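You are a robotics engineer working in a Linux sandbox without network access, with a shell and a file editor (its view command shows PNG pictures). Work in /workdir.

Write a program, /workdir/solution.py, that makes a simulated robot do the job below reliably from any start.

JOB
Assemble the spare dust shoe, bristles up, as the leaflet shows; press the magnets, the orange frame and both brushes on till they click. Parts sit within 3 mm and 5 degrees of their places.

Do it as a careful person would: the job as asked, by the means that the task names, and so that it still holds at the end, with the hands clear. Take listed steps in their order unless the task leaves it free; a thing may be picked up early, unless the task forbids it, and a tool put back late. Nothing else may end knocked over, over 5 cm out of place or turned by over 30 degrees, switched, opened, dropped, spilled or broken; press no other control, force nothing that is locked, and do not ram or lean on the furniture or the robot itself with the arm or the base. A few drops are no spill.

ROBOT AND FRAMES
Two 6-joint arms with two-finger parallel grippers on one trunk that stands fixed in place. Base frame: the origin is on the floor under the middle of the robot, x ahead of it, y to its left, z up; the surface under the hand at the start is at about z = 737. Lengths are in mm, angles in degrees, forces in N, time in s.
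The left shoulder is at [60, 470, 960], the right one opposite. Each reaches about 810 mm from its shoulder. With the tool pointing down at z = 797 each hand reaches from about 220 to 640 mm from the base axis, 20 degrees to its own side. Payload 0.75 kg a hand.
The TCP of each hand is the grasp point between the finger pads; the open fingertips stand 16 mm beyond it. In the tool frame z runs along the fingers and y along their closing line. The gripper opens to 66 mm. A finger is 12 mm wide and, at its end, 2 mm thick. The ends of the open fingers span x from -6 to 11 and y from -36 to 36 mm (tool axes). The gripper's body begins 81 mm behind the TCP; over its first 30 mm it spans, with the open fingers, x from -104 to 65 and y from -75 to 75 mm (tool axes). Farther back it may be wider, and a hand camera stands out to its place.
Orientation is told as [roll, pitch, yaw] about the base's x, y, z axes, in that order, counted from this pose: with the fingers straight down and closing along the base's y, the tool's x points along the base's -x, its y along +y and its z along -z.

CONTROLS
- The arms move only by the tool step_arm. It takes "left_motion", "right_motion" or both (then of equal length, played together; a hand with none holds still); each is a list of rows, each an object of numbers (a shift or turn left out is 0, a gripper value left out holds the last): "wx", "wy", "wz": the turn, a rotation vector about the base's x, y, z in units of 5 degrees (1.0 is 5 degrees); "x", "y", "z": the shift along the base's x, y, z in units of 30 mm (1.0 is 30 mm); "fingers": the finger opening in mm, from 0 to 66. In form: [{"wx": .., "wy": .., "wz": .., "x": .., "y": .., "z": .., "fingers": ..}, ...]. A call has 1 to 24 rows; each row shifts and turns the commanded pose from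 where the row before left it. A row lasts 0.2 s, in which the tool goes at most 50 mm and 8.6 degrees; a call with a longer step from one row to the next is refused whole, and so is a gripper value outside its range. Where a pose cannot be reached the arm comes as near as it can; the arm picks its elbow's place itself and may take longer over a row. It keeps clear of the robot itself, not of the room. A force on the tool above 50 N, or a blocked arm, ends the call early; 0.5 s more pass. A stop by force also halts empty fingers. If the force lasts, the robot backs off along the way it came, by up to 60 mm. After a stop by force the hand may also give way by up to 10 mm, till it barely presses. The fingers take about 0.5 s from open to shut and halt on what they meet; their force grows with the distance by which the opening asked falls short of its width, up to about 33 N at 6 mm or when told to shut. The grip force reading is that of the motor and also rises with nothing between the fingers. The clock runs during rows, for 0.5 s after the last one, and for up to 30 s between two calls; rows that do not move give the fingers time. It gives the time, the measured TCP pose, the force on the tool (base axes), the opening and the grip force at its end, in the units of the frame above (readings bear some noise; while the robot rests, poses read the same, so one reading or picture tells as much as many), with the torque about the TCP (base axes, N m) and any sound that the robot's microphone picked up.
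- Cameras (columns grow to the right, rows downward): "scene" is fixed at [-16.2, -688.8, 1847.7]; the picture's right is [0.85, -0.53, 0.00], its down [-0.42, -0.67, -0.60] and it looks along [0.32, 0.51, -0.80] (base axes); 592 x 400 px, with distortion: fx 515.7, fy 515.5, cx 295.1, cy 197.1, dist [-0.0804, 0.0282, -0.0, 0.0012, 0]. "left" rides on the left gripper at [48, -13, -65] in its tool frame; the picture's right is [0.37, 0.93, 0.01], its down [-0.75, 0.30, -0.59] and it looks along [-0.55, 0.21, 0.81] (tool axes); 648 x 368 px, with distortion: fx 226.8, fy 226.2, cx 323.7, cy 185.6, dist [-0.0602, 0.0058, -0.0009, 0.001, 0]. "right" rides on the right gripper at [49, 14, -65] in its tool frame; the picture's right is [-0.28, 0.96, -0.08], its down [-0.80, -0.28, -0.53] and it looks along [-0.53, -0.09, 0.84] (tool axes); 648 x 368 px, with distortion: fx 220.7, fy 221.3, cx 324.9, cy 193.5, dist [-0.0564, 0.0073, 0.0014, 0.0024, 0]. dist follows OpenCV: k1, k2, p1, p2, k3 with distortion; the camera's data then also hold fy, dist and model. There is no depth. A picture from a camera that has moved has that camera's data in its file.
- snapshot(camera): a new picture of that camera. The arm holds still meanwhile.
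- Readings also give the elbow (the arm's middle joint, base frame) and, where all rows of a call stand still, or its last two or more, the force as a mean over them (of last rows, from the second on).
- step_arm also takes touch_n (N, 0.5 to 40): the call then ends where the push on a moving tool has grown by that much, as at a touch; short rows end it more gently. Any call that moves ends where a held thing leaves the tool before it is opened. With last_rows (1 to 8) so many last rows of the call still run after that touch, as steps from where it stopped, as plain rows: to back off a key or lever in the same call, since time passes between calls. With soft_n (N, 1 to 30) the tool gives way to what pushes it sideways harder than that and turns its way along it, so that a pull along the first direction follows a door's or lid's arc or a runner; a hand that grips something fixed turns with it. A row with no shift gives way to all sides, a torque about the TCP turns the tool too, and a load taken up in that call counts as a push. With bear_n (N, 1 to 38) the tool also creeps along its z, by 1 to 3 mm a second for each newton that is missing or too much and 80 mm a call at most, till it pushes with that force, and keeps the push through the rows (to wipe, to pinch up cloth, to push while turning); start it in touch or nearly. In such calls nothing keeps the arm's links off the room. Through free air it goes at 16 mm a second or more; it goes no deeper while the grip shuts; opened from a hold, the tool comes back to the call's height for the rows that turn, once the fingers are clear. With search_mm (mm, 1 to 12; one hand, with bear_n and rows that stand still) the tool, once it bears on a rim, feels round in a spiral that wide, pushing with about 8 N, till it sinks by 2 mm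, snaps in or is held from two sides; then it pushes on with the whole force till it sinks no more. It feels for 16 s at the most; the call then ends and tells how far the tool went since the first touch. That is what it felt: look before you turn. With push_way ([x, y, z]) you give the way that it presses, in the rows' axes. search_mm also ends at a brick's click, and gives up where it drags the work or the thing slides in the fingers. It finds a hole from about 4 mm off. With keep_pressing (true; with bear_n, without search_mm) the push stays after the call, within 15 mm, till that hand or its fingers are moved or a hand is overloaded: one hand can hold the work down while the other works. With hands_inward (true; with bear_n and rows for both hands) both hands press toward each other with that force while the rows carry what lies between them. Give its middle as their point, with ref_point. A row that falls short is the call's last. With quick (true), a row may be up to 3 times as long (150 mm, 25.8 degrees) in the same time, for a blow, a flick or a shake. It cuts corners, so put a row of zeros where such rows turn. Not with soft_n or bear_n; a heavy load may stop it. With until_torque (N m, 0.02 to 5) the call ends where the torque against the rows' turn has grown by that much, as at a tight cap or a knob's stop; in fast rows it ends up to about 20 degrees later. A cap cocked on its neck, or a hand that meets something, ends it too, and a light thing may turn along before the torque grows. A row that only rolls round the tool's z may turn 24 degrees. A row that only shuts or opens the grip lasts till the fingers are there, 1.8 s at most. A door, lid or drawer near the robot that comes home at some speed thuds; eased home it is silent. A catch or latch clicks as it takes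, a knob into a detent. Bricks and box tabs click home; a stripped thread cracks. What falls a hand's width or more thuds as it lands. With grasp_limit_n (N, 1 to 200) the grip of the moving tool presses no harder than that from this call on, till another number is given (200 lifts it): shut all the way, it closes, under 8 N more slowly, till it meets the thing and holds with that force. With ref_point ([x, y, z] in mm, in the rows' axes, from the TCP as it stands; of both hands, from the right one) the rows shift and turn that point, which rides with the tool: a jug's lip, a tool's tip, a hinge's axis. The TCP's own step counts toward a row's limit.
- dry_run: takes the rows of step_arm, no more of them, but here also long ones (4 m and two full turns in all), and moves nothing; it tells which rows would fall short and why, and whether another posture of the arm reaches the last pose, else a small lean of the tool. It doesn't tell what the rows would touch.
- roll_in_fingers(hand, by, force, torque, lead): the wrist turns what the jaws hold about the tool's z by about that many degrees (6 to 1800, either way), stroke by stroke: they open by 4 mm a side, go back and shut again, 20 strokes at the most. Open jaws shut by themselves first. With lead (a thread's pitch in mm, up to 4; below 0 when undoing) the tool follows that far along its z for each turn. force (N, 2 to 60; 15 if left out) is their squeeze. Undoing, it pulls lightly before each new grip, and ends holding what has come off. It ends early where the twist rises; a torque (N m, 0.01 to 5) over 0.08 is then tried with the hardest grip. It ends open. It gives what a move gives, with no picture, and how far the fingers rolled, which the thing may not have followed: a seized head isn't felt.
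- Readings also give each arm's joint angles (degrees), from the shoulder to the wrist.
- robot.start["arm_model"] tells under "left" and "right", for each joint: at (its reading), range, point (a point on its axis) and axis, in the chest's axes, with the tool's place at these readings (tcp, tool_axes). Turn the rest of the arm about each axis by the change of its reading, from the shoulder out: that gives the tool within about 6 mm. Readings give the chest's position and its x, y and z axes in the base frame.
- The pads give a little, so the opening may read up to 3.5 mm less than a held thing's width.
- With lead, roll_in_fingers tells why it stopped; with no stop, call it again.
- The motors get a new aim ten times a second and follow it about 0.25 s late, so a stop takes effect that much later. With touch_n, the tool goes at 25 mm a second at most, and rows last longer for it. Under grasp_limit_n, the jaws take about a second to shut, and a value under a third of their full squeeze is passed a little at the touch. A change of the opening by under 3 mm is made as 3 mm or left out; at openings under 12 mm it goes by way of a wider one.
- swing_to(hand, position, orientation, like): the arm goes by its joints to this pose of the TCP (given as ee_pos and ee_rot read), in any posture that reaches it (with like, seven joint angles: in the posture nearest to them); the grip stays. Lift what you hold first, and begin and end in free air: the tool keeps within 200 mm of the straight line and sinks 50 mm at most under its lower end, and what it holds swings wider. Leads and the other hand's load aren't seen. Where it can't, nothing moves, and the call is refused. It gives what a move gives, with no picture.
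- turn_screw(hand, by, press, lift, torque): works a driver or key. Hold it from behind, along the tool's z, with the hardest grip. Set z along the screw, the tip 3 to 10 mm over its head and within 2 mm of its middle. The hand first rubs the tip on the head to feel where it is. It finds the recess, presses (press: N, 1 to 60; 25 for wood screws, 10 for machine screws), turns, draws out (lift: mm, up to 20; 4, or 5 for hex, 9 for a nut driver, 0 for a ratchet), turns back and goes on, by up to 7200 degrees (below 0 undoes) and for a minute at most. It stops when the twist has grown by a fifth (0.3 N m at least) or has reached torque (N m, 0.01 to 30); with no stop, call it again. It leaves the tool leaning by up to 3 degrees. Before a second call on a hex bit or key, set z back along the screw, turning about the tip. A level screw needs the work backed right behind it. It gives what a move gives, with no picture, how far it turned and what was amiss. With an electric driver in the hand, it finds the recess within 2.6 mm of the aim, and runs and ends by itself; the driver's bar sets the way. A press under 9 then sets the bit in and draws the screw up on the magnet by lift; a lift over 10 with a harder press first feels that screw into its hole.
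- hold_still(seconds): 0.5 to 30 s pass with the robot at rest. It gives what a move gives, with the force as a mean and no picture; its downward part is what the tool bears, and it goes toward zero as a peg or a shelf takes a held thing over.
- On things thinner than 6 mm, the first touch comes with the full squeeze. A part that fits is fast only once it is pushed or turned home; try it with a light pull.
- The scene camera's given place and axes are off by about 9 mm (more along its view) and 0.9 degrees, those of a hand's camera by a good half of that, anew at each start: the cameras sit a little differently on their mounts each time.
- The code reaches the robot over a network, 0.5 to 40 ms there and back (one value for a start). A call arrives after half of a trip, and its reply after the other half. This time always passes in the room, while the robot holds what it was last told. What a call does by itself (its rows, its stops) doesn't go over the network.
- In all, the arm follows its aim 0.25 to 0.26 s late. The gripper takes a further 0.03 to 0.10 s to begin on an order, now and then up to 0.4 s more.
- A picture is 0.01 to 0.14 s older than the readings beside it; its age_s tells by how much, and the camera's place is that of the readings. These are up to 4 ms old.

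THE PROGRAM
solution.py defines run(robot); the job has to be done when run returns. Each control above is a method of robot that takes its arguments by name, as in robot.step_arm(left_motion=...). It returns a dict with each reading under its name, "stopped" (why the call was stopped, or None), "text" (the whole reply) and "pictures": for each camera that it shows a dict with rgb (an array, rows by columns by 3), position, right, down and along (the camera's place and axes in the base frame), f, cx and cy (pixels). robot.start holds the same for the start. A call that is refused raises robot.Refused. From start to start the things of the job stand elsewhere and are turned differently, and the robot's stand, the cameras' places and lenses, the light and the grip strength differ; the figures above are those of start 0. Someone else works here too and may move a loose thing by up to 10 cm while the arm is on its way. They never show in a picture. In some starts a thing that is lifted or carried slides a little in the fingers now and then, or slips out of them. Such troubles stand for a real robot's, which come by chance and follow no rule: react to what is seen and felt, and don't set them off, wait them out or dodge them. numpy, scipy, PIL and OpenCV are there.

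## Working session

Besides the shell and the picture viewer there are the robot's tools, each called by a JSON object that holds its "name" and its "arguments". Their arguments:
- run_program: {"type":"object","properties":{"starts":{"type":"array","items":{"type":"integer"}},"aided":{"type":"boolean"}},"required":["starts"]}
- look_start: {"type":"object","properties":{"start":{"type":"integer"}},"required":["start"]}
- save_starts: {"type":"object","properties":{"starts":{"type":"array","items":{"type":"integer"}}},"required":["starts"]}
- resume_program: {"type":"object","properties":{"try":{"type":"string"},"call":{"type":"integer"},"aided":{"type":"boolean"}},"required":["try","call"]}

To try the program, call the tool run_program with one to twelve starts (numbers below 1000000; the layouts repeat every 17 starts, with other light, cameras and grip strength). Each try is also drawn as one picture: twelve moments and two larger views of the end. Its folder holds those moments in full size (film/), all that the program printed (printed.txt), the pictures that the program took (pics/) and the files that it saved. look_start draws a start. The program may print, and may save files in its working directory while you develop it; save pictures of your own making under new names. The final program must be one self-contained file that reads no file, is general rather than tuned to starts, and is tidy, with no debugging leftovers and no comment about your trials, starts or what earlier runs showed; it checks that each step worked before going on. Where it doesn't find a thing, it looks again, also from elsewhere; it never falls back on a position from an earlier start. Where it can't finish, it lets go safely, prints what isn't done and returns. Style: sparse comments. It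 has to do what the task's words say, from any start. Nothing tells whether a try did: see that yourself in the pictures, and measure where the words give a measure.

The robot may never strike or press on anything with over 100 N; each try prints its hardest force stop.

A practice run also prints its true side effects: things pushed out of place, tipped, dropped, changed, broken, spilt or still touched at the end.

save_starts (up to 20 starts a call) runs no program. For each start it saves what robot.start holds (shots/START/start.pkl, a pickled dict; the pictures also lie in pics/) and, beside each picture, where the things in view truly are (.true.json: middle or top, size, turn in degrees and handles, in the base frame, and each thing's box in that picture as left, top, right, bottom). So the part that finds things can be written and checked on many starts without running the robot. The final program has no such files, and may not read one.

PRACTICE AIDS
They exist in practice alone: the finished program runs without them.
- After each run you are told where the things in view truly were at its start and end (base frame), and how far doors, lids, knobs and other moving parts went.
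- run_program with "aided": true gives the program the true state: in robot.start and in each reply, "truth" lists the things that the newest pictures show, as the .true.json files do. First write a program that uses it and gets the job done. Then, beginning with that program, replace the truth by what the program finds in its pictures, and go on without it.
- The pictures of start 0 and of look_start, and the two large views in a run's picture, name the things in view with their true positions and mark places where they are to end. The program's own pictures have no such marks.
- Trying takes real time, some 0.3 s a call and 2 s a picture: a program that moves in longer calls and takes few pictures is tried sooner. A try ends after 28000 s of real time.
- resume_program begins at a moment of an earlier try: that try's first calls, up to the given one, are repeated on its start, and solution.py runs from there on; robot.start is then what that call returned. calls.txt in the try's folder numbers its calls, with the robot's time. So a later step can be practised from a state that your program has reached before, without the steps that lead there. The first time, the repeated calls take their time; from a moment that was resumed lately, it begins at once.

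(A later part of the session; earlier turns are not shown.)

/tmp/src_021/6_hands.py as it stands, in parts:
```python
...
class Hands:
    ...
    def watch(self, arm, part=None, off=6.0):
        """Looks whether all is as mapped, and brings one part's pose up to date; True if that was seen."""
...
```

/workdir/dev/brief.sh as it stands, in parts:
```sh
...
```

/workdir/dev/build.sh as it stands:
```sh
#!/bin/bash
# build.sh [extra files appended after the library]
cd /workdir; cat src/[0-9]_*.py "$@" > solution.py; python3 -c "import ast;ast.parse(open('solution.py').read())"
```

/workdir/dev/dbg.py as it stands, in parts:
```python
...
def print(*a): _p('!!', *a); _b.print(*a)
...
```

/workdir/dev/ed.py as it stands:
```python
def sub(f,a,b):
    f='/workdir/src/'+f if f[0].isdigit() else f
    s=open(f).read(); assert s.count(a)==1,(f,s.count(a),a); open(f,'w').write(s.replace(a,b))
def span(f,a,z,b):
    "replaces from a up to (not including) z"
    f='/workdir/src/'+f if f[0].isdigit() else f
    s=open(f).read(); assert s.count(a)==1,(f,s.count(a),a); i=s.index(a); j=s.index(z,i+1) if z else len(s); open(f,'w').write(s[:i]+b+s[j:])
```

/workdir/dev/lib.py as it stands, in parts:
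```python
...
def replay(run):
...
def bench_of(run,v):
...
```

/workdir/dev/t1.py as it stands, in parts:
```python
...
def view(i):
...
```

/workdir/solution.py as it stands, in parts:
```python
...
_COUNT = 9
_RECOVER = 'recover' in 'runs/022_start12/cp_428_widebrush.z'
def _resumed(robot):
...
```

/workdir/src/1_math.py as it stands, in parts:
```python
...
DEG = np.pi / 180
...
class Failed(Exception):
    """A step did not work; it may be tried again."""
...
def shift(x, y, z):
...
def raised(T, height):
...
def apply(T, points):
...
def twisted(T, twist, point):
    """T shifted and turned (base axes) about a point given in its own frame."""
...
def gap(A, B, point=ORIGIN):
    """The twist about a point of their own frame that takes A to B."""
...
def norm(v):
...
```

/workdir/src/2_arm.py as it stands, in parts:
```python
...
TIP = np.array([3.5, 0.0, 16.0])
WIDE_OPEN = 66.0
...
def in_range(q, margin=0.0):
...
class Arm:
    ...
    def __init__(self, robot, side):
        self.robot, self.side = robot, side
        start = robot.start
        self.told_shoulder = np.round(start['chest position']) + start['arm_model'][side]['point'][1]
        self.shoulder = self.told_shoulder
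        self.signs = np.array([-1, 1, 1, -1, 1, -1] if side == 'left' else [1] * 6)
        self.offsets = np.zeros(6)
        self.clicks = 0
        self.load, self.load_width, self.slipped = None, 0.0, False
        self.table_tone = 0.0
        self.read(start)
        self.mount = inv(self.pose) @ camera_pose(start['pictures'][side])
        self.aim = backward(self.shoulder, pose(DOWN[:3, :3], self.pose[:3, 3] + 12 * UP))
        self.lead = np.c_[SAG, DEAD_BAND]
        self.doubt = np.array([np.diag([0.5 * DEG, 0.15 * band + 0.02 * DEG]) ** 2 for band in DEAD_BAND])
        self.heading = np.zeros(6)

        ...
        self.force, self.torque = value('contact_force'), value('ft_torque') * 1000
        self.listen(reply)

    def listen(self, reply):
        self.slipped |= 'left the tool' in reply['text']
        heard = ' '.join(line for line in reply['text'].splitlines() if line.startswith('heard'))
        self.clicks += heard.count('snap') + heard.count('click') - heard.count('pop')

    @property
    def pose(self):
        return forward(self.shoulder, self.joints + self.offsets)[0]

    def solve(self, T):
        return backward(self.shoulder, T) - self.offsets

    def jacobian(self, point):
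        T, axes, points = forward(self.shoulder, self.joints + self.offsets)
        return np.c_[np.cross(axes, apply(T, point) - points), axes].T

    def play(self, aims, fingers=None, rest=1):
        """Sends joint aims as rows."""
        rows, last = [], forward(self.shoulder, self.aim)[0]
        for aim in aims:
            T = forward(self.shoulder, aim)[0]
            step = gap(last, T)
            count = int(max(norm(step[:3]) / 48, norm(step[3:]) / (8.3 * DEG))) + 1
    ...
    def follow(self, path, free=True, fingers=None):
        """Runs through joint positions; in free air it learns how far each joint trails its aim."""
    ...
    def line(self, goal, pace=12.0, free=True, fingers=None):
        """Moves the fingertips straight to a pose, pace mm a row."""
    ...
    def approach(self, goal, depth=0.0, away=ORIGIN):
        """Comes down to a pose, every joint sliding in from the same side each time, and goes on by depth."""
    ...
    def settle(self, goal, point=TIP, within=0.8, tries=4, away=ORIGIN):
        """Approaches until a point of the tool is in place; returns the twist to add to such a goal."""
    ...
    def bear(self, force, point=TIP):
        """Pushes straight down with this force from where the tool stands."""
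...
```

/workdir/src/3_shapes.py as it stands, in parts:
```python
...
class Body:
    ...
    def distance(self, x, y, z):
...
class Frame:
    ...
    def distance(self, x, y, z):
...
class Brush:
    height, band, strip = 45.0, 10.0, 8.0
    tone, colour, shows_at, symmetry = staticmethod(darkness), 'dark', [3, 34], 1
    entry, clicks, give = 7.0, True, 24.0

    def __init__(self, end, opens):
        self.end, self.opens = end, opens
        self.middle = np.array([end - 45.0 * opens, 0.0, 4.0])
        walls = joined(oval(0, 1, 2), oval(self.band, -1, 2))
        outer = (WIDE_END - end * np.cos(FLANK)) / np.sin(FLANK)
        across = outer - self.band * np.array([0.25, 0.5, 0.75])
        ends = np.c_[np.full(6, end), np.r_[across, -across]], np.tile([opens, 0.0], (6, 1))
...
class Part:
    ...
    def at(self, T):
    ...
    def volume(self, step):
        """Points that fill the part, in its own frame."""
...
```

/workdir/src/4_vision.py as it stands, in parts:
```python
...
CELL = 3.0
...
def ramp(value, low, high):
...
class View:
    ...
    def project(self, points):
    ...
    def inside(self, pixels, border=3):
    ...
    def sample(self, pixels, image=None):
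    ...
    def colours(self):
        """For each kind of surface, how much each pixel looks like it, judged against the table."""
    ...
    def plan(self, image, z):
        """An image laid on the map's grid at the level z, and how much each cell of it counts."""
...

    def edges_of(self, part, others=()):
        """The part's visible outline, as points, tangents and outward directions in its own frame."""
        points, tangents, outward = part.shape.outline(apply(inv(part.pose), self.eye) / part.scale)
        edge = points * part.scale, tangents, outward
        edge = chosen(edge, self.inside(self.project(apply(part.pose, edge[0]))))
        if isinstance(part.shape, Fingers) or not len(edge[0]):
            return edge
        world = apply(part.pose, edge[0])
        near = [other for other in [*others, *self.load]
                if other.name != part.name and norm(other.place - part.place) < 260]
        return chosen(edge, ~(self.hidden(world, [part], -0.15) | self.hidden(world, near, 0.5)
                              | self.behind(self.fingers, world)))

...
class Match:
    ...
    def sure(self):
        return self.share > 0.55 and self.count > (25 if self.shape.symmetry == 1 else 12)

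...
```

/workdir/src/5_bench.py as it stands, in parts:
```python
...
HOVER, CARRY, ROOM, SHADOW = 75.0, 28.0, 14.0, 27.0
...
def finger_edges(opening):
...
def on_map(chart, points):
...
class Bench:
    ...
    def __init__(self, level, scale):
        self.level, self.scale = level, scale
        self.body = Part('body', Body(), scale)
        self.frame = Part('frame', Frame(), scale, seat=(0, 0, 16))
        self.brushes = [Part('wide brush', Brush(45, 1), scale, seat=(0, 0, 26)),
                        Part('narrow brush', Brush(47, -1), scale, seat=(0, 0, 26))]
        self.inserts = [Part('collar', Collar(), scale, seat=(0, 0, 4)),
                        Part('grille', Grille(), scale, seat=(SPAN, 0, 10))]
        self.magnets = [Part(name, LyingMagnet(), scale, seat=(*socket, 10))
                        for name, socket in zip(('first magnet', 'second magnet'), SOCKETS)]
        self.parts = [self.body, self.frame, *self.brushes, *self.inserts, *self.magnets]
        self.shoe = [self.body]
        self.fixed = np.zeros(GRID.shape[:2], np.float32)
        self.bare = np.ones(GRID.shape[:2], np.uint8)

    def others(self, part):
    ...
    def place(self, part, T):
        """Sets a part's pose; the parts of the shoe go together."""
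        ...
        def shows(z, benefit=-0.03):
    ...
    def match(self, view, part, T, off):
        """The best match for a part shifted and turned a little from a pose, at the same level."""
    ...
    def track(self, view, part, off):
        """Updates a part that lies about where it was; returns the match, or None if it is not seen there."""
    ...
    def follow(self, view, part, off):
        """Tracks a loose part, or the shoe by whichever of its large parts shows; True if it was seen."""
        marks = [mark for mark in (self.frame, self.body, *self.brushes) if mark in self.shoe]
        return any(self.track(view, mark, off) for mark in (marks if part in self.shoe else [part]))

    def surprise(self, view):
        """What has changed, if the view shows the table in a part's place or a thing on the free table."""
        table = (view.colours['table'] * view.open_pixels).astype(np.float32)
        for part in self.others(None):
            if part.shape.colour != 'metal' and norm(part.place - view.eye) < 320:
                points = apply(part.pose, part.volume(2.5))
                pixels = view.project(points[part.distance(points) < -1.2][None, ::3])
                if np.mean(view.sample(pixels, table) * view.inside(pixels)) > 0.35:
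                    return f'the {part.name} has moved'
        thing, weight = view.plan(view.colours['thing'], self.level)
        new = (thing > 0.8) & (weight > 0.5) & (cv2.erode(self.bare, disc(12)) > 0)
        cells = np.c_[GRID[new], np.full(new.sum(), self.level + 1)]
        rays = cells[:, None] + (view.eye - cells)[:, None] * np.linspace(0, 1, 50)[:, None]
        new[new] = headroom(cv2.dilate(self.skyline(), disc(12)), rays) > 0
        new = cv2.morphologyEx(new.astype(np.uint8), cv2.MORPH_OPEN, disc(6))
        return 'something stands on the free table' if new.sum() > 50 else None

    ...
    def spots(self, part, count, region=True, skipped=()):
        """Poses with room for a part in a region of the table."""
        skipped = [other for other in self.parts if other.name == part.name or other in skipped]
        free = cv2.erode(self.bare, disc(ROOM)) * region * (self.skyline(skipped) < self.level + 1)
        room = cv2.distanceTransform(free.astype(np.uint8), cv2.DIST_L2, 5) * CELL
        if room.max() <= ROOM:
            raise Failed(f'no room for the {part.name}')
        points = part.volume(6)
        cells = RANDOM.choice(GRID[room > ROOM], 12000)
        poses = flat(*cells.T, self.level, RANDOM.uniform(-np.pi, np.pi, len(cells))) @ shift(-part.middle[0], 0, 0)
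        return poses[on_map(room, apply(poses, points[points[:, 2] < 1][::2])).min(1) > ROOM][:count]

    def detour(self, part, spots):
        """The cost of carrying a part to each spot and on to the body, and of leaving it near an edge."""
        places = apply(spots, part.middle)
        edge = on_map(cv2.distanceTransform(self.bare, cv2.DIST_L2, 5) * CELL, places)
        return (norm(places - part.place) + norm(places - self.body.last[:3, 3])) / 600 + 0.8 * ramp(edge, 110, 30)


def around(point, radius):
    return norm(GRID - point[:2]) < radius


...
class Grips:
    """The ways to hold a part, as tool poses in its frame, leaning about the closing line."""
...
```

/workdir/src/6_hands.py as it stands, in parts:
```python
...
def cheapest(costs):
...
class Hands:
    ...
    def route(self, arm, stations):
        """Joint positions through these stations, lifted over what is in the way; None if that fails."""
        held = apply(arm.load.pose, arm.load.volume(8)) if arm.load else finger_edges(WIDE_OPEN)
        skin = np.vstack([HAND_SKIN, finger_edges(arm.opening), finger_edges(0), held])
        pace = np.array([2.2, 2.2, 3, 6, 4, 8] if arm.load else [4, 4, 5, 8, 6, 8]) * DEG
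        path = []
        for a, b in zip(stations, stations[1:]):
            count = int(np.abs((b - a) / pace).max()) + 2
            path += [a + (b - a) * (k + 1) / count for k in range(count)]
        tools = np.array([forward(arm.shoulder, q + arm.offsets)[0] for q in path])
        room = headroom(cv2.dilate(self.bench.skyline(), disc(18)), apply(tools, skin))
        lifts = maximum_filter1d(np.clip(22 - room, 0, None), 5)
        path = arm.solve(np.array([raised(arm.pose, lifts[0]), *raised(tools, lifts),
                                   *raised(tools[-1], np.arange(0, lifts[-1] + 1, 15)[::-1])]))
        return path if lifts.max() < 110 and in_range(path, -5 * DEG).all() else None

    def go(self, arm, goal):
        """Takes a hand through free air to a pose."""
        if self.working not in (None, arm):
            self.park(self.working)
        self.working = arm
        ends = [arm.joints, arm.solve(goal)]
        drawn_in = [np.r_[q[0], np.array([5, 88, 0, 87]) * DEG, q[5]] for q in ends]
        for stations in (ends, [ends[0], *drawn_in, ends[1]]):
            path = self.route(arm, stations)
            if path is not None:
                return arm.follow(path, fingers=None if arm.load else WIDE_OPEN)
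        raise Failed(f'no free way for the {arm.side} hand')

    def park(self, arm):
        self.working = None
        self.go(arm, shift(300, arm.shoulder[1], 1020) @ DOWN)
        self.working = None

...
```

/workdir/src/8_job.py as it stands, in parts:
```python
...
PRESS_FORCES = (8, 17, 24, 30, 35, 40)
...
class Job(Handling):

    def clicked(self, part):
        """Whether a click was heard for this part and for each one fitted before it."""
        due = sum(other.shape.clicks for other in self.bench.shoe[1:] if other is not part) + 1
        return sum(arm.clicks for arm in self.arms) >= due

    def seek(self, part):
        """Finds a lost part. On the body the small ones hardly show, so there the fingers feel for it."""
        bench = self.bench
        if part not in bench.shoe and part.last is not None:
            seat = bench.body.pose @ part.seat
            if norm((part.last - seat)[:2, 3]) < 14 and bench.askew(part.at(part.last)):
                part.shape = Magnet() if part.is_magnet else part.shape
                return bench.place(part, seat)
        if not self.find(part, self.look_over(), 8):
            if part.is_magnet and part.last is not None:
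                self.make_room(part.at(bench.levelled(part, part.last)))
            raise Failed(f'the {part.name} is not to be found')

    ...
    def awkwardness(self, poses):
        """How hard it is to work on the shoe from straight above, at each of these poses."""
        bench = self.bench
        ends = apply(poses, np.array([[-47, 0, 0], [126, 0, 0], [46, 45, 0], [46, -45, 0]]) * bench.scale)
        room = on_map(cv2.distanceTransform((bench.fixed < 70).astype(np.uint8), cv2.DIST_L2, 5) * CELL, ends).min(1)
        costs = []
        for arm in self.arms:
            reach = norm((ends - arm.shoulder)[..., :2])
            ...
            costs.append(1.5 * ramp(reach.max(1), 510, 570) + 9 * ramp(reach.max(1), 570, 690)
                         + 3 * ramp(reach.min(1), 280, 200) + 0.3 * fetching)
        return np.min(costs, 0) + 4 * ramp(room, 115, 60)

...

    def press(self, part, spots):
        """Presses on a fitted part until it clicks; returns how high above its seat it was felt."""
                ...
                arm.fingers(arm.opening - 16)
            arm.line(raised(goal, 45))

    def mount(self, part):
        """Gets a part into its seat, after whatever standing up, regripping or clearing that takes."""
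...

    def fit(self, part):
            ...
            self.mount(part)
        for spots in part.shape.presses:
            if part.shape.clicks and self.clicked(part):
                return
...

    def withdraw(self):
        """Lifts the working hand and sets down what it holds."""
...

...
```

```bash
cd /workdir && grep -v track runs/024_start12/out.txt | cut -c1-120
```

```text
PRESS first magnet 0.0 call 428
   settle x1 [-0.17 -0.48 -0.26 -0.19  0.16  0.08]
   TEXT t=754 heard: snap
   bear 8 [ 0.23  0.73 -4.53  0.28 -0.36  0.27] F 11 open 0.0
   HEIGHT 0.5
PRESS second magnet 0.0 call 439
   settle x1 [-0.93  0.15 -0.7   0.08  0.28 -0.06]
   TEXT t=772 heard: snap
   bear 8 [ 1.99  0.28 -4.42 -0.33 -0.41  0.14] F 14 open 0.0
   HEIGHT 0.6
PRESS frame 30 call 450
   settle x1 [-0.3  -0.09  0.95  0.24 -0.   -0.01]
   TEXT t=789 heard: pop
   TEXT t=790 heard: pop
   bear 8 [ 0.71  0.78 -3.7  -0.2  -0.06  0.12] F 13 open 65.5
   bear 17 [ 0.84  0.86 -3.77 -0.18 -0.13  0.08] F 22 open 65.5
   bear 24 [ 0.79  1.03 -3.55 -0.19 -0.16  0.08] F 27 open 65.5
   bear 35 [ 0.94  1.24 -3.54 -0.26 -0.11  0.11] F 39 open 65.5
   HEIGHT 1.5
PRESS frame 62 call 464
   settle x3 [ 0.03  0.11  0.65 -0.07  0.26 -0.06]
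   bear 8 [ 0.35  1.   -3.14  0.07 -0.21 -0.2 ] F 11 open 65.5
   bear 17 [ 0.38  1.14 -3.15 -0.04 -0.13 -0.13] F 20 open 65.3
   bear 24 [ 0.46  1.22 -3.15 -0.04 -0.14 -0.12] F 27 open 65.3
   bear 35 [ 0.55  1.3  -3.07 -0.04 -0.15 -0.11] F 37 open 65.3
   HEIGHT 1.9
PRESS frame 35 call 480
   settle x4 [ 1.23  0.26  2.82 -0.18 -0.26 -0.3 ]
   bear 8 [ 2.03 -1.02 -3.36 -0.22 -0.24 -0.13] F 13 open 65.8
   bear 17 [ 1.86 -0.86 -3.34 -0.18 -0.17 -0.1 ] F 22 open 65.3
   bear 24 [ 2.09 -0.79 -3.38 -0.17 -0.26 -0.14] F 30 open 65.5
   bear 35 [ 1.98 -0.53 -3.41 -0.27 -0.16 -0.08] F 39 open 65.3
   HEIGHT 1.6
PRESS frame 44 call 497
   settle x1 [-0.67 -0.7   0.46  0.22 -0.14  0.08]
   bear 8 [ 0.11  0.35 -3.27 -0.42 -0.09  0.11] F 12 open 65.5
   bear 17 [ 0.16  0.5  -3.33 -0.4  -0.18  0.06] F 20 open 65.5
   bear 24 [ 0.22  0.49 -3.24 -0.46 -0.16  0.12] F 27 open 65.5
   bear 35 [ 0.28  0.68 -3.09 -0.46 -0.17  0.13] F 38 open 65.5
   HEIGHT 1.9
PRESS first magnet 0.0 call 511
   settle x2 [ 0.67 -0.23 -0.61 -0.16  0.34 -0.08]
   TEXT t=871 heard: snap
   bear 8 [ 0.61  0.73 -4.52  0.29 -0.21  0.36] F 14 open 0.0
   HEIGHT 0.5
PRESS second magnet 0.0 call 523
   settle x1 [-0.12  0.07  0.79 -0.01 -0.36 -0.14]
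   TEXT t=888 heard: snap
   bear 8 [ 0.57  0.17 -4.41 -0.15 -0.47 -0.12] F 11 open 0.0
   HEIGHT 0.6
cpu 5
```

```bash
cd /workdir/dev && python3 - <<'E'
from ed import *
sub('2_arm.py',"""        self.clicks += heard.count('snap') + heard.count('click') - heard.count('pop')""","""        self.clicks += heard.count('snap') + heard.count('click')
        self.pops += heard.count('pop')""")
sub('2_arm.py',"        self.clicks = 0\n","        self.clicks = self.pops = 0\n")
span('8_job.py',"    def clicked(self, part):","    def seek(self",'''    @property
    def latched(self):
        """How many parts are clicked home: a pop is one coming loose again."""
        return sum(arm.clicks - arm.pops for arm in self.arms)

    def clicked(self, part):
        """Whether this part and each one fitted before it is latched."""
        return self.latched > sum(other.shape.clicks for other in self.bench.shoe[1:] if other is not part)

''')
span('8_job.py',"    def press(self, part, spots):","    def mount(self",'''    def way_to_press(self, part, spots):
        """The arm, its pose in the part's frame and its opening."""
        bench = self.bench
        if part.is_magnet and bench.frame in bench.shoe:
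            # Only an edge of the fingertips gets into the frame's eye.
            grips = Grips(bench, part, spots, (-24, -16, 16, 24), margin=0)
            uphill = grips.poses[:, :2, 0] * np.sign(grips.poses[:, 2:3, 0])
            grips.poses = shift(*3.5 * uphill.T, 0) @ grips.poses
            fingers = apply(part.pose @ grips.poses, finger_edges(0))
            cramped = sum(4 * ramp(brush.distance(fingers).min(1), 3, -9) for brush in bench.brushes if brush in bench.shoe)
        else:
            grips, cramped = Grips(bench, part, spots, np.arange(-30, 31, 6), margin=0), 0
        costs = self.costs(grips, [part.pose], [part, *bench.shoe])[:, 0] + 4 * grips.lean + cramped
        k, index = cheapest(costs)
        if not np.isfinite(costs[k, index]):
            raise Failed(f'no hand can press the {part.name}')
        return self.arms[k], grips.poses[index], min(grips.width[index], WIDE_OPEN)

    def press(self, part, spots):
        """Presses on a fitted part until it clicks; returns how high above its seat it was felt."""
        shape, before = part.shape, self.latched
        arm, grip, opening = self.way_to_press(part, spots)
        self.go(arm, raised(part.pose @ grip, 45))
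        seen = self.watch(arm, part, 8)
        arm.line(raised(part.pose @ grip, 14), fingers=opening)
        self.watch(arm, part, 3 if seen else 8)
        goal = part.pose @ grip

        def height():
            return gap(goal, arm.pose, TIP)[2]

        try:
            aimed = twisted(goal, arm.settle(raised(goal, 5), within=1.0), TIP)
            arm.approach(aimed, 3)
            for depth in np.arange(3, shape.give + 7, 3):
                if height() > 2 - depth:
                    break
                arm.line(raised(goal, -depth - 3), free=False)
            else:
                return -np.inf
            for force in PRESS_FORCES if shape.clicks else PRESS_FORCES[:1]:
                if not (self.clicked(part) or part.is_magnet and self.latched > before):
                    arm.bear(force)
            return height()
        finally:
            arm.bear(0)
            if shape.give:
                arm.fingers(arm.opening - 16)
            arm.line(raised(goal, 45))

    def press_home(self, part):
        """Presses a part, and again those that may have popped loose; True once all is home."""
        if not part.shape.clicks:
            return -2 < self.press(part, part.shape.presses[0]) < 3.2
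        for spots in part.shape.presses:
            if not self.clicked(part):
                self.press(part, spots)
            for other in self.bench.shoe[1:-1]:
                if other.shape.clicks and any(arm.pops for arm in self.arms) and not self.clicked(part):
                    self.press(other, other.shape.presses[0])
        return self.clicked(part)

''')
span('8_job.py',"        for spots in part.shape.presses:\n            if part.shape.clicks and self.clicked","    def withdraw(self",'''        if not self.press_home(part):
            bench.shoe.remove(part)
            bench.place(part, None)
            raise Failed(f'the {part.name} is not home')

''')
sub('8_job.py',"""        self.go(arm, raised(part.pose @ grip, 45))
        seen = self.watch(arm, part, 8)
        arm.line(raised(part.pose @ grip, 14), fingers=opening)
""","""        self.go(arm, raised(part.pose @ grip, HOVER))
        seen = self.watch(arm, part, 8)
        arm.fingers(opening)
        arm.line(raised(part.pose @ grip, 14))
""")
sub('8_job.py',"            arm.line(raised(goal, 45))\n","            arm.line(raised(goal, HOVER))\n")
sub('3_shapes.py',"entry, clicks, give = 7.0, True, 24.0","entry, clicks, give = 7.0, True, 21.0")
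sub('4_vision.py',"return self.share > 0.55 and self.count > (25 if self.shape.symmetry == 1 else 12)","return self.count > 12 and self.share > (0.7 if self.shape.symmetry == 1 and self.count < 25 else 0.55)")
span('5_bench.py',"    def surprise(self, view):","        thing, weight = view.plan(",'''    def surprise(self, view):
        """What has changed, if the view shows the table in a part's place or a thing on the free table."""
        for part in self.others(None):
            if part.shape.colour != 'metal' and norm(part.place - view.eye) < 320 and view.table_in(part) > 0.35:
                return f'the {part.name} has moved'
''')
sub('4_vision.py',"    def edges_of(self",'''    def table_in(self, part):
        """The share of a part's bulk in whose place the table shows."""
        points = apply(part.pose, part.volume(2.5))
        pixels = self.project(points[part.distance(points) < -1.2][None, ::3])
        return np.mean(self.sample(pixels, np.float32(self.colours['table'] * self.open_pixels)) * self.inside(pixels))

    def edges_of(self''')
span('6_hands.py',"        ends = [arm.joints, arm.solve(goal)]","    def park(self",'''        start, end = arm.joints, arm.solve(goal)
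        drawn_in = [np.r_[q[0], np.array([5, 88, 0, 87]) * DEG, q[5]] for q in (start, end)]
        turning = [[np.r_[(start + share * (end - start))[:5], q[5]] for q in (start, end)] for share in (0, 0.5, 1)]
        cost, path = min((self.route(arm, [start, *stations, end]) for stations in ([], *turning, drawn_in)),
                         key=lambda route: route[0])
        if not np.isfinite(cost):
            raise Failed(f'no free way for the {arm.side} hand')
        arm.follow(path, fingers=None if arm.load else WIDE_OPEN)

''')
sub('6_hands.py','"""Joint positions through these stations, lifted over what is in the way; None if that fails."""','"""The cost and the joint positions of a way through these stations, lifted over what stands there."""')
sub('6_hands.py',"        return path if lifts.max() < 110 and in_range(path, -5 * DEG).all() else None","        return lifts.max() + 6 * len(path) if lifts.max() < 110 and in_range(path, -5 * DEG).all() else np.inf, path")
sub('8_job.py',"""        room = on_map(cv2.distanceTransform((bench.fixed < 70).astype(np.uint8), cv2.DIST_L2, 5) * CELL, ends).min(1)
""","""        tall, low = (on_map(room_in(bench.fixed < height), ends).min(1) for height in (70, 1))
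""")
sub('8_job.py',"return np.min(costs, 0) + 4 * ramp(room, 115, 60)","return np.min(costs, 0) + 4 * ramp(tall, 115, 60) + ramp(low, 90, 30)")
sub('5_bench.py',"room = cv2.distanceTransform(free.astype(np.uint8), cv2.DIST_L2, 5) * CELL","room = room_in(free)")
sub('5_bench.py',"on_map(cv2.distanceTransform(self.bare, cv2.DIST_L2, 5) * CELL, places)","on_map(room_in(self.bare), places)")
sub('5_bench.py',"def around(point, radius):",'''def room_in(region):
    return cv2.distanceTransform(region.astype(np.uint8), cv2.DIST_L2, 5) * CELL


def around(point, radius):''')
E
cat > y.py <<'E'
from lib import *
vs=replay('022_start4')
for i in (94,102,110,118):
    v=vs[i]; p=v.parts['narrow brush']; print(i,[round(float(v.table_in(p.at(shift(x,y,0)@p.pose))),3) for x,y in ((0,0),(6,0),(-6,0),(0,6),(0,-6),(12,0),(-12,0),(0,12),(0,-12))])
vs=replay('022_start12')
for i in (63,64):
    v=vs[i]; p=v.parts['collar']; print(i,[round(float(v.table_in(p.at(shift(x,y,0)@p.pose))),3) for x,y in ((0,0),(6,0),(-6,0),(0,6),(0,-6),(12,0),(-12,0),(0,12),(0,-12))])
vs=replay('022_start7')
for i in (75,76):
    v=vs[i]; b=bench_of('022_start7',v); m=b.match(v,b.body,b.body.pose,6 if i==75 else 3); print(m.share,m.count,gap(b.body.pose,m.pose,b.body.middle))
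E
python3 y.py
```

```text
94 [0.001, 0.022, 0.047, 0.183, 0.052, 0.089, 0.18, 0.448, 0.204]
102 [0.003, 0.016, 0.045, 0.099, 0.091, 0.065, 0.153, 0.306, 0.257]
110 [0.002, 0.019, 0.041, 0.184, 0.022, 0.076, 0.137, 0.434, 0.13]
118 [0.0, 0.004, 0.125, 0.076, 0.042, 0.034, 0.366, 0.246, 0.205]
63 [0.016, 0.189, 0.372, 0.398, 0.145, 0.503, 0.498, 0.633, 0.514]
64 [0.022, 0.112, 0.342, 0.249, 0.055, 0.339, 0.438, 0.472, 0.297]
0.92 23 [ 0.8  -0.25  0.   -0.   -0.   -0.  ]
0.92 23 [ 0.68 -0.24  0.   -0.   -0.   -0.  ]
```

```bash
cd /workdir/dev && python3 - <<'E'
from ed import *
span('5_bench.py',"        marks = [mark for mark in (self.frame","    def surprise(",'''        if part in self.shoe:
            return any(self.track(view, mark, off) for mark in (self.frame, self.body, *self.brushes) if mark in self.shoe)
        # A dark part's edges can vanish in its own shadow.
        return bool(self.track(view, part, off)) or part.shape.colour == 'dark' and view.table_in(part) < 0.03

''')
E
cd ..; dev/build.sh dev/dbg.py
```

```text
(no output)
```

{"name": "run_program", "arguments": {"starts": [7,8,9,13,14,15,16], "aided": true}}

```text
start 7: the program ran to its end; ended at 902 s after 510 calls; force stops 0; side effects: none; picture: runs/025_start7/film.png
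truly, at the start (base frame, mm): dust shoe body middle [496.0, 67.0, 738.0], turned -124.0 degrees; spindle collar middle [351.0, -149.0, 741.0], turned 66.0 degrees; hose grille middle [334.0, 257.0, 741.0], turned 145.0 degrees; magnet plug middle [291.0, -102.0, 736.0], turned -11.0 degrees; magnet plug middle [264.0, -7.0, 736.0], turned -145.0 degrees; brush frame middle [347.0, 28.0, 739.0], turned 96.0 degrees; wide brush middle [489.0, -164.0, 752.0], turned 34.0 degrees; narrow brush middle [456.0, 268.0, 752.0], turned 44.0 degrees; selector knob middle [551.0, 401.0, 742.0], turned -114.0 degrees; leaflet middle [699.0, 63.0, 863.0], turned -93.0 degrees; crank handle middle [424.0, 528.0, 741.0], turned -80.0 degrees; jog wheel middle [343.0, 547.0, 742.0], turned -134.0 degrees
truly, at the end (base frame, mm): dust shoe body middle [415.0, 392.0, 738.0], turned 33.0 degrees; spindle collar middle [383.0, 371.0, 745.0], turned -84.0 degrees; hose grille middle [456.0, 418.0, 750.0], turned -147.0 degrees; magnet plug middle [406.0, 419.0, 748.0], turned 7.0 degrees; brush frame middle [415.0, 392.0, 755.0], turned 33.0 degrees; wide brush middle [380.0, 369.0, 778.0], turned 33.0 degrees; narrow brush middle [456.0, 419.0, 778.0], turned 33.0 degrees; jog wheel middle [343.0, 547.0, 742.0], turned -134.0 degrees; crank handle middle [424.0, 528.0, 741.0], turned -80.0 degrees; selector knob middle [534.0, 511.0, 742.0], turned -65.0 degrees; front shell middle [493.0, 609.0, 737.0], turned -94.0 degrees
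Trying again: the left hand met something.
The dust shoe is assembled.

start 8: the program ran to its end; ended at 1028 s after 589 calls; force stops 0; side effects: none; picture: runs/025_start8/film.png
truly, at the start (base frame, mm): dust shoe body middle [479.0, -9.0, 752.0], turned -87.0 degrees; spindle collar middle [316.0, 250.0, 755.0], turned -132.0 degrees; hose grille middle [363.0, -242.0, 754.0], turned -166.0 degrees; magnet plug middle [389.0, -189.0, 750.0], turned 64.0 degrees; magnet plug middle [447.0, -139.0, 750.0], turned 176.0 degrees; brush frame middle [357.0, 78.0, 752.0], turned 90.0 degrees; wide brush middle [394.0, 307.0, 766.0], turned 89.0 degrees; narrow brush middle [462.0, -226.0, 766.0], turned 118.0 degrees; crank handle middle [444.0, 429.0, 754.0], turned -47.0 degrees; selector knob middle [559.0, 378.0, 755.0], turned -127.0 degrees; jog wheel middle [329.0, 451.0, 755.0], turned -105.0 degrees; leaflet middle [687.0, -30.0, 876.0], turned -83.0 degrees; front shell middle [429.0, 530.0, 750.0], turned -90.0 degrees
truly, at the end (base frame, mm): dust shoe body middle [433.0, 262.0, 752.0], turned -117.0 degrees; spindle collar middle [451.0, 297.0, 759.0], turned -67.0 degrees; hose grille middle [412.0, 220.0, 764.0], turned -162.0 degrees; magnet plug middle [455.0, 244.0, 761.0], turned -144.0 degrees; brush frame middle [433.0, 262.0, 768.0], turned -117.0 degrees; wide brush middle [452.0, 300.0, 792.0], turned -117.0 degrees; narrow brush middle [412.0, 219.0, 792.0], turned -117.0 degrees; jog wheel middle [329.0, 451.0, 755.0], turned -105.0 degrees; front shell middle [429.0, 530.0, 750.0], turned -90.0 degrees; controller case middle [440.0, 663.0, 754.0], turned -105.0 degrees; selector knob middle [558.0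, 426.0, 755.0], turned -92.0 degrees; selector knob middle [559.0, 378.0, 755.0], turned -127.0 degrees; circuit board middle [445.0, 745.0, 762.0], turned -88.0 degrees; wheel encoder middle [361.0, 826.0, 760.0], turned -88.0 degrees
Trying again: the left hand lost its hold.
The dust shoe is assembled.

start 9: the program ran to its end; ended at 1129 s after 622 calls; force stops 0; side effects: none; picture: runs/025_start9/film.png
truly, at the start (base frame, mm): dust shoe body middle [475.0, 80.0, 757.0], turned 74.0 degrees; spindle collar middle [322.0, 297.0, 760.0], turned 85.0 degrees; hose grille middle [340.0, -166.0, 760.0], turned 20.0 degrees; magnet plug middle [440.0, -190.0, 755.0], turned -59.0 degrees; magnet plug middle [391.0, -172.0, 755.0], turned 130.0 degrees; brush frame middle [341.0, 132.0, 758.0], turned 76.0 degrees; wide brush middle [459.0, 297.0, 771.0], turned -73.0 degrees; narrow brush middle [399.0, -105.0, 771.0], turned -88.0 degrees; leaflet middle [710.0, 29.0, 882.0], turned -91.0 degrees; selector knob middle [495.0, 459.0, 761.0], turned -48.0 degrees; crank handle middle [465.0, 489.0, 760.0], turned -74.0 degrees; jog wheel middle [353.0, 516.0, 761.0], turned -108.0 degrees
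truly, at the end (base frame, mm): dust shoe body middle [420.0, 373.0, 757.0], turned 171.0 degrees; spindle collar middle [458.0, 367.0, 764.0], turned -74.0 degrees; hose grille middle [374.0, 380.0, 769.0], turned -99.0 degrees; magnet plug middle [409.0, 347.0, 766.0], turned 179.0 degrees; magnet plug middle [418.0, 401.0, 766.0], turned 96.0 degrees; brush frame middle [420.0, 373.0, 773.0], turned 171.0 degrees; wide brush middle [460.0, 367.0, 796.0], turned 171.0 degrees; narrow brush middle [373.0, 381.0, 796.0], turned 171.0 degrees; jog wheel middle [353.0, 516.0, 761.0], turned -108.0 degrees; front shell middle [465.0, 625.0, 756.0], turned -93.0 degrees; selector knob middle [555.0, 556.0, 761.0], turned -104.0 degrees; controller case middle [450.0, 727.0, 760.0], turned -86.0 degrees
Trying again: the wide brush has moved.
Trying again: the first magnet is not where it was.
The dust shoe is assembled.

start 13: the program ran to its end; ended at 938 s after 532 calls; force stops 0; side effects: none; picture: runs/025_start13/film.png
truly, at the start (base frame, mm): dust shoe body middle [539.0, 24.0, 756.0], turned -94.0 degrees; spindle collar middle [364.0, 215.0, 759.0], turned -12.0 degrees; hose grille middle [522.0, -249.0, 759.0], turned 70.0 degrees; magnet plug middle [584.0, -116.0, 754.0], turned 118.0 degrees; magnet plug middle [441.0, -88.0, 754.0], turned 14.0 degrees; brush frame middle [362.0, 73.0, 757.0], turned -3.0 degrees; wide brush middle [507.0, 206.0, 770.0], turned -90.0 degrees; narrow brush middle [471.0, -168.0, 770.0], turned 7.0 degrees; jog wheel middle [348.0, 416.0, 759.0], turned -112.0 degrees; leaflet middle [724.0, -25.0, 881.0], turned -91.0 degrees
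truly, at the end (base frame, mm): dust shoe body middle [454.0, 323.0, 756.0], turned -172.0 degrees; spindle collar middle [492.0, 328.0, 763.0], turned -92.0 degrees; hose grille middle [406.0, 317.0, 768.0], turned 53.0 degrees; magnet plug middle [444.0, 349.0, 766.0], turned -106.0 degrees; magnet plug middle [451.0, 295.0, 766.0], turned -84.0 degrees; brush frame middle [454.0, 323.0, 772.0], turned -172.0 degrees; wide brush middle [495.0, 328.0, 796.0], turned -172.0 degrees; narrow brush middle [406.0, 317.0, 796.0], turned -173.0 degrees; jog wheel middle [348.0, 416.0, 759.0], turned -112.0 degrees; crank handle middle [459.0, 483.0, 758.0], turned -96.0 degrees; front shell middle [456.0, 556.0, 754.0], turned -92.0 degrees; selector knob middle [528.0, 437.0, 759.0], turned -110.0 degrees; controller case middle [470.0, 660.0, 758.0], turned -89.0 degrees; selector knob middle [595.0, 411.0, 759.0], turned -43.0 degrees; circuit board middle [462.0, 766.0, 765.0], turned -83.0 degrees
Trying again: something stands on the free table.
The dust shoe is assembled.

start 14: the program ran to its end; ended at 1027 s after 598 calls; force stops 0; side effects: none; picture: runs/025_start14/film.png
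truly, at the start (base frame, mm): dust shoe body middle [464.0, 112.0, 752.0], turned -116.0 degrees; spindle collar middle [291.0, 287.0, 755.0], turned -50.0 degrees; hose grille middle [388.0, -52.0, 754.0], turned 28.0 degrees; magnet plug middle [533.0, -12.0, 750.0], turned 112.0 degrees; magnet plug middle [272.0, -72.0, 750.0], turned 66.0 degrees; brush frame middle [330.0, 100.0, 752.0], turned -88.0 degrees; wide brush middle [404.0, 401.0, 766.0], turned 69.0 degrees; narrow brush middle [493.0, -157.0, 766.0], turned -142.0 degrees; crank handle middle [425.0, 491.0, 755.0], turned -57.0 degrees; leaflet middle [669.0, 128.0, 877.0], turned -88.0 degrees; jog wheel middle [327.0, 534.0, 756.0], turned -123.0 degrees; selector knob middle [527.0, 462.0, 756.0], turned -139.0 degrees
truly, at the end (base frame, mm): dust shoe body middle [433.0, 223.0, 752.0], turned 105.0 degrees; spindle collar middle [443.0, 185.0, 759.0], turned 22.0 degrees; hose grille middle [420.0, 269.0, 764.0], turned 23.0 degrees; magnet plug middle [404.0, 222.0, 761.0], turned 54.0 degrees; magnet plug middle [458.0, 236.0, 761.0], turned -119.0 degrees; brush frame middle [433.0, 223.0, 768.0], turned 105.0 degrees; wide brush middle [444.0, 182.0, 792.0], turned 105.0 degrees; narrow brush middle [420.0, 270.0, 792.0], turned 105.0 degrees; jog wheel middle [327.0, 534.0, 756.0], turned -123.0 degrees; crank handle middle [425.0, 491.0, 755.0], turned -57.0 degrees; selector knob middle [527.0, 462.0, 756.0], turned -139.0 degrees
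Trying again: something stands on the free table.
Trying again: the left hand lost its hold.
The dust shoe is assembled.

start 15: the program ran to its end; ended at 1155 s after 702 calls; force stops 0; side effects: none; picture: runs/025_start15/film.png
truly, at the start (base frame, mm): dust shoe body middle [486.0, 78.0, 757.0], turned -92.0 degrees; spindle collar middle [516.0, 234.0, 760.0], turned -82.0 degrees; hose grille middle [359.0, -185.0, 759.0], turned 0.0 degrees; magnet plug middle [277.0, 92.0, 755.0], turned -71.0 degrees; magnet plug middle [577.0, 70.0, 755.0], turned 135.0 degrees; brush frame middle [354.0, 101.0, 757.0], turned -107.0 degrees; wide brush middle [512.0, 362.0, 770.0], turned -88.0 degrees; narrow brush middle [493.0, -161.0, 770.0], turned -16.0 degrees
truly, at the end (base frame, mm): dust shoe body middle [388.0, 287.0, 757.0], turned 66.0 degrees; spindle collar middle [372.0, 253.0, 763.0], turned 156.0 degrees; hose grille middle [407.0, 328.0, 768.0], turned -25.0 degrees; magnet plug middle [414.0, 281.0, 766.0], turned 31.0 degrees; magnet plug middle [366.0, 303.0, 766.0], turned -29.0 degrees; brush frame middle [388.0, 287.0, 772.0], turned 66.0 degrees; wide brush middle [371.0, 250.0, 795.0], turned 66.0 degrees; narrow brush middle [407.0, 329.0, 795.0], turned 65.0 degrees; front shell middle [449.0, 597.0, 756.0], turned -103.0 degrees; selector knob middle [501.0, 458.0, 761.0], turned -54.0 degrees; selector knob middle [557.0, 511.0, 761.0], turned -88.0 degrees
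Trying again: the body has moved.
Trying again: the second magnet is not home.
Trying again: the second magnet is not where it was.
The dust shoe is assembled.

start 16: the program ran to its end; ended at 1301 s after 764 calls; force stops 0; side effects: none; picture: runs/025_start16/film.png
truly, at the start (base frame, mm): dust shoe body middle [513.0, 18.0, 744.0], turned -100.0 degrees; spindle collar middle [391.0, 303.0, 747.0], turned 5.0 degrees; hose grille middle [400.0, -208.0, 747.0], turned 116.0 degrees; magnet plug middle [460.0, -216.0, 742.0], turned 87.0 degrees; brush frame middle [364.0, -77.0, 745.0], turned -107.0 degrees; wide brush middle [498.0, -143.0, 758.0], turned -114.0 degrees; narrow brush middle [441.0, 180.0, 758.0], turned 57.0 degrees; leaflet middle [681.0, 99.0, 870.0], turned -88.0 degrees; jog wheel middle [333.0, 445.0, 747.0], turned -73.0 degrees
truly, at the end (base frame, mm): dust shoe body middle [388.0, 165.0, 744.0], turned 80.0 degrees; spindle collar middle [391.0, 303.0, 747.0], turned 5.0 degrees; hose grille middle [400.0, -208.0, 747.0], turned 116.0 degrees; magnet plug middle [364.0, 175.0, 753.0], turned -44.0 degrees; magnet plug middle [600.0, -150.0, 742.0], turned 129.0 degrees; brush frame middle [364.0, -77.0, 745.0], turned -107.0 degrees; wide brush middle [441.0, 51.0, 758.0], turned 131.0 degrees; narrow brush middle [476.0, 311.0, 758.0], turned 158.0 degrees; jog wheel middle [333.0, 445.0, 747.0], turned -73.0 degrees; crank handle middle [428.0, 478.0, 747.0], turned -108.0 degrees; front shell middle [429.0, 622.0, 743.0], turned -87.0 degrees; selector knob middle [503.0, 474.0, 748.0], turned -64.0 degrees; selector knob middle [576.0, 494.0, 748.0], turned -93.0 degrees
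Trying again: the first magnet is not where it was.
Trying again: the hands cannot get at the first magnet.
Trying again: the hands cannot get at the first magnet.
Trying again: the hands cannot get at the first magnet.
Trying again: the hands cannot get at the first magnet.
Trying again: the hands cannot get at the first magnet.
Trying again: the hands cannot get at the first magnet.
Trying again: the hands cannot get at the first magnet.
Trying again: the right arm does not reach.
Trying again: the right arm does not reach.
Trying again: the hands cannot get at the second magnet.
Trying again: the hands cannot get at the second magnet.
Trying again: the hands cannot get at the second magnet.
Trying again: the hands cannot get at the second magnet.
Trying again: the hands cannot get at the second magnet.
Trying again: the hands cannot get at the second magnet.
Trying again: the hands cannot get at the second magnet.
Trying again: the hands cannot get at the second magnet.
Stopped: the hands cannot get at the second magnet. Not fitted: frame, wide brush, narrow brush, collar, grille, second magnet.
```

```bash
cd /workdir && dev/brief.sh 025 | cut -c1-700 | grep -v "^\[recover [0-9]*\] !! Trying again: the hands"; cd dev; for s in 7 8 9 13 14 15; do python3 tr.py 025_start$s 0 999 | tail -1 | cut -c25-; done
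```

```text
== /workdir/runs/025_start13

[first magnet 76 level 745.4 scale 0.982] body:L[533,26]/12 put first:L[436,-89]/34 put first:L[567,252]/0 ins..@8 press <snap> h0.8 
[second magnet 157] second:R[578,-116]/24 put second:L[366,-141]/44 put second:L[492,126]/0 ins.... <snap>@8 
[collar 231] collar:L[357,215]/0 ins.@8 press@8 h0.6 
[grille 272] grille:R[516,-248]/0 put grille:L[378,-12]/0 ins.@8 press@8 h1.1 
[frame 334] frame:L[356,73]/0 ins.@8 press@17 <snap>@24 h0.5 
[wide brush 382] wide:L[501,204]/0 ins.@8 press@17 <snap>@24 h-15.4 
[narrow brush 429] narrow:R[468,-167]/0 put narrow:L[414,6]/0 #79 !! Trying again: something stands on the free table. 
[recover 458] narrow:L[414,10]/0 ins.@8 press@24 <snap>@30 h-15.0 !! The dust shoe is assembled. cpu 72
== /workdir/runs/025_start14

[first magnet 77 level 742.2 scale 0.989] body:L[463,113]/0 #22 !! Trying again: something stands on the free table. 
[recover 84] no(#29narrow) body:L[463,113]/12 put narrow:R[490,-80]/0 put first:R[532,-12]/44 put first:L[420,75]/0 ins... <snap>@8 
[second magnet 214] narrow:L[348,-75]/12 (h#50) put second:R[272,-73]/44 put second:L[345,-30]/0 ins... <snap>@8 
[collar 286] collar:L[290,287]/0 ins.@8 press@8 h0.9 
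[grille 328] grille:L[388,-52]/12 ins..@8 press@8 h1.1 
[frame 371] frame:L[329,100]/12 ins <stopped in row 3 (left hand): the held thing left the tool;> !! Trying again: the left hand lost its hold. 
[recover 391] no(#82body) frame:L[440,227]/0 put frame:L[318,156]/0 ins.... <snap>@8 
[wide brush 497] wide:L[404,405]/0 ins.@8 press@17 <snap>@24 h-13.7 
[narrow brush 548] narrow:L[429,48]/0 ins.@8 press@17 <snap>@24 h-15.3 !! The dust shoe is assembled. cpu 82
== /workdir/runs/025_start15

[first magnet 77 level 747.8 scale 0.939] body:L[484,76]/12 (t#22) #22 !! Trying again: the body has moved. 
[recover 83] no(#29body) body:L[471,16]/24 put first:L[575,67]/36 put first:L[432,-33]/39 put first:L[438,69]/0 ins. <snap>@8 
[second magnet 200] second:L[278,93]/0 (t#48) ins..........@8 press@40 h3.6 press@40 h3.9 press h-inf !! Trying again: the second magnet is not home. 
[recover 300] no(#66second) second:L[410,278]/0 (t#67) (t#68) put second:L[456,276]/0 (t#70) !! Trying again: the second magnet is not where it was. 
[recover 348] second:L[468,276]/0 put second:L[447,228]/44 put second:L[450,231]/0 ins.@8 press <snap> h1.0 
[collar 444] collar:L[515,231]/0 ins.@8 press@8 h1.0 
[grille 482] grille:R[356,-188]/0 put grille:L[363,-21]/0 ins.@8 press@8 h0.8 
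[frame 538] frame:L[352,99]/0 ins..@8 press (t#112)@17 <snap>@24 h1.1 
[wide brush 580] wide:L[512,355]/0 ins..@8 press@8 <snap>@17 h-14.3 
[narrow brush 630] narrow:R[493,-165]/12 put narrow:L[393,27]/0 ins.@8 press@17 <snap>@24 h-13.3 !! The dust shoe is assembled. cpu 89
== /workdir/runs/025_start16

[first magnet 75 level 736.4 scale 0.924] narrow:L[448,183]/0 put body:L[518,18]/36 put first:R[465,-215]/24 put first:L[453,-21]/39 (t#33) !! Trying again: the first magnet is not where it was. 
[recover 147] no(#41first) wide:R[502,-145]/0 put !! Trying again: the hands cannot get at the first magnet. 
[recover 365] first:R[542,-27]/36 put first:L[459,0]/34 put first:L[378,45]/0 ins <snap>.@8 
[second magnet 461] wide:R[459,-192]/24 put !! Trying again: the right arm does not reach. put 
[recover 489] wide:R[489,-48]/24 put !! Trying again: the right arm does not reach. put 
[recover 538] wide:R[510,-48]/24 put !! Trying again: the hands cannot get at the second magnet. 
== /workdir/runs/025_start7

[first magnet 77 level 730.1 scale 0.986] body:L[494,70]/12 put first:R[291,-101]/24 put first:L[456,-6]/44 put first:L[381,210]/0 ins. <snap>@8 
[second magnet 168] second:L[263,-5]/36 put second:L[369,147]/34 put second:L[405,231]/0 ins <snap>.@8 
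[collar 229] collar:R[350,-146]/24 put collar:L[438,57]/0 ins.@8 press@8 h0.4 
[grille 298] grille:L[330,259]/0 ins.@8 press@8 h0.3 
[frame 340] frame:L[346,30]/0 !! Trying again: the left hand met something. 
[recover 346] frame:L[345,30]/0 ins.@8 press@17 <snap>@24 h0.2 
[wide brush 410] wide:R[492,-159]/0 put wide:L[369,33]/0 ins.@8 press@17 <snap>@24 h-18.0 
[narrow brush 482] narrow:L[456,273]/0 ins. <snap>@8 !! The dust shoe is assembled. cpu 72
== /workdir/runs/025_start8

[first magnet 76 level 741.8 scale 0.984] wide:L[394,310]/0 put body:L[479,-9]/12 put first:R[390,-190]/0 put first:R[381,-123]/34 put first:L[453,75]/0 ins... <snap>. <pop>@8 press <snap> h1.0 
[second magnet 197] second:R[448,-141]/0 put second:R[450,-141]/44 put second:L[468,84]/0 ins......... <snap>@8 
[collar 278] collar:L[316,249]/0 ins.@8 press@8 h1.2 
[grille 317] grille:R[364,-243]/36 put grille:L[441,66]/0 ins..@8 press@8 h1.1 
[frame 375] frame:L[357,78]/0 <stopped in row 4 (left hand): the held thing left the tool;> !! Trying again: the left hand lost its hold. 
[recover 391] frame:L[358,79]/0 ins. <pop>@8 press@17 <snap>@40 h0.8 press@40 h0.5 press <snap> h1.3 
[wide brush 491] wide:L[576,267]/0 ins..@8 press <snap> h-11.7 
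[narrow brush 536] narrow:R[462,-224]/0 put narrow:L[384,9]/0 ins. <snap>@8 !! The dust shoe is assembled. cpu 77
== /workdir/runs/025_start9
search search search search search search search search 
[first magnet 100 level 747.5 scale 0.962] wide:L[458,296]/0 (t#36) #36 !! Trying again: the wide brush has moved. 
[recover 130] no(#43wide) body:L[474,82]/0 put first:R[440,-189]/0 put first:L[405,-51]/39 put first:L[507,309]/0 (t#57) !! Trying again: the first magnet is not where it was. 
[recover 232] first:L[508,310]/0 ins. <snap>@8 
[second magnet 288] second:R[392,-170]/36 put second:L[372,-27]/39 put second:L[408,66]/0 ins. <snap>@8 
[collar 353] collar:L[320,299]/0 ins.@8 press@8 h0.8 
[grille 398] grille:R[340,-164]/12 put grille:L[360,9]/0 ins.@8 press@8 h1.2 
[frame 462] frame:L[340,134]/0 ins.@8 press <snap>@8 h1.4 
[wide brush 503] wide:L[470,239]/0 ins.@8 press (t#108) <snap>@8 h-12.6 
[narrow brush 550] narrow:R[399,-106]/0 put narrow:L[387,-3]/0 ins.@8 press@8 <snap>@17 h-14.3 !! The dust shoe is assembled. cpu 97
 34.0 spin [-39, 0] z[4, 26] t0 | hose [49, -1] z[10, 31] t0 | magn [6, 27] z[10, 25] t0 | magn [6, -28] z[10, 25] t180 | brus [0, 0] z[16, 33] t0 | wide [-42, 0] z[26, 71] t0
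 -117.0 spin [-39, -1] z[4, 25] t0 | hose [47, -1] z[10, 30] t0 | magn [7, 27] z[10, 25] t180 | magn [6, -28] z[10, 25] t0 | brus [0, 0] z[16, 32] t0 | wide [-42, 0] z[26, 70] t0
] 171.0 spin [-38, 0] z[3, 25] t0 | hose [47, 0] z[9, 29] t0 | magn [7, 27] z[9, 24] t0 | magn [6, -27] z[9, 24] t180 | brus [0, 0] z[15, 31] t0 | wide [-42, 1] z[25, 68] t0 | narr [48, -1] z[26, 69] t0
 -172.0 spin [-39, 0] z[4, 26] t0 | hose [47, -1] z[10, 31] t0 | magn [6, -27] z[10, 25] t0 | magn [7, 27] z[10, 25] t180 | brus [0, 0] z[16, 33] t0 | wide [-41, 0] z[26, 70] t0 | narr [48, -1] z[27, 71] t0
] 105.0 spin [-39, 0] z[4, 26] t0 | hose [48, 0] z[10, 31] t0 | magn [6, 27] z[10, 25] t180 | magn [6, -28] z[10, 25] t0 | brus [0, 0] z[16, 33] t0 | wide [-43, -1] z[26, 71] t0 | narr [49, 0] z[27, 72] t0
] 66.0 spin [-37, 0] z[4, 25] t0 | hose [46, 0] z[10, 29] t0 | magn [6, -27] z[10, 24] t0 | magn [6, 26] z[10, 24] t180 | brus [0, 0] z[15, 31] t0 | wide [-41, 0] z[25, 67] t0 | narr [46, 0] z[26, 68] t0
```

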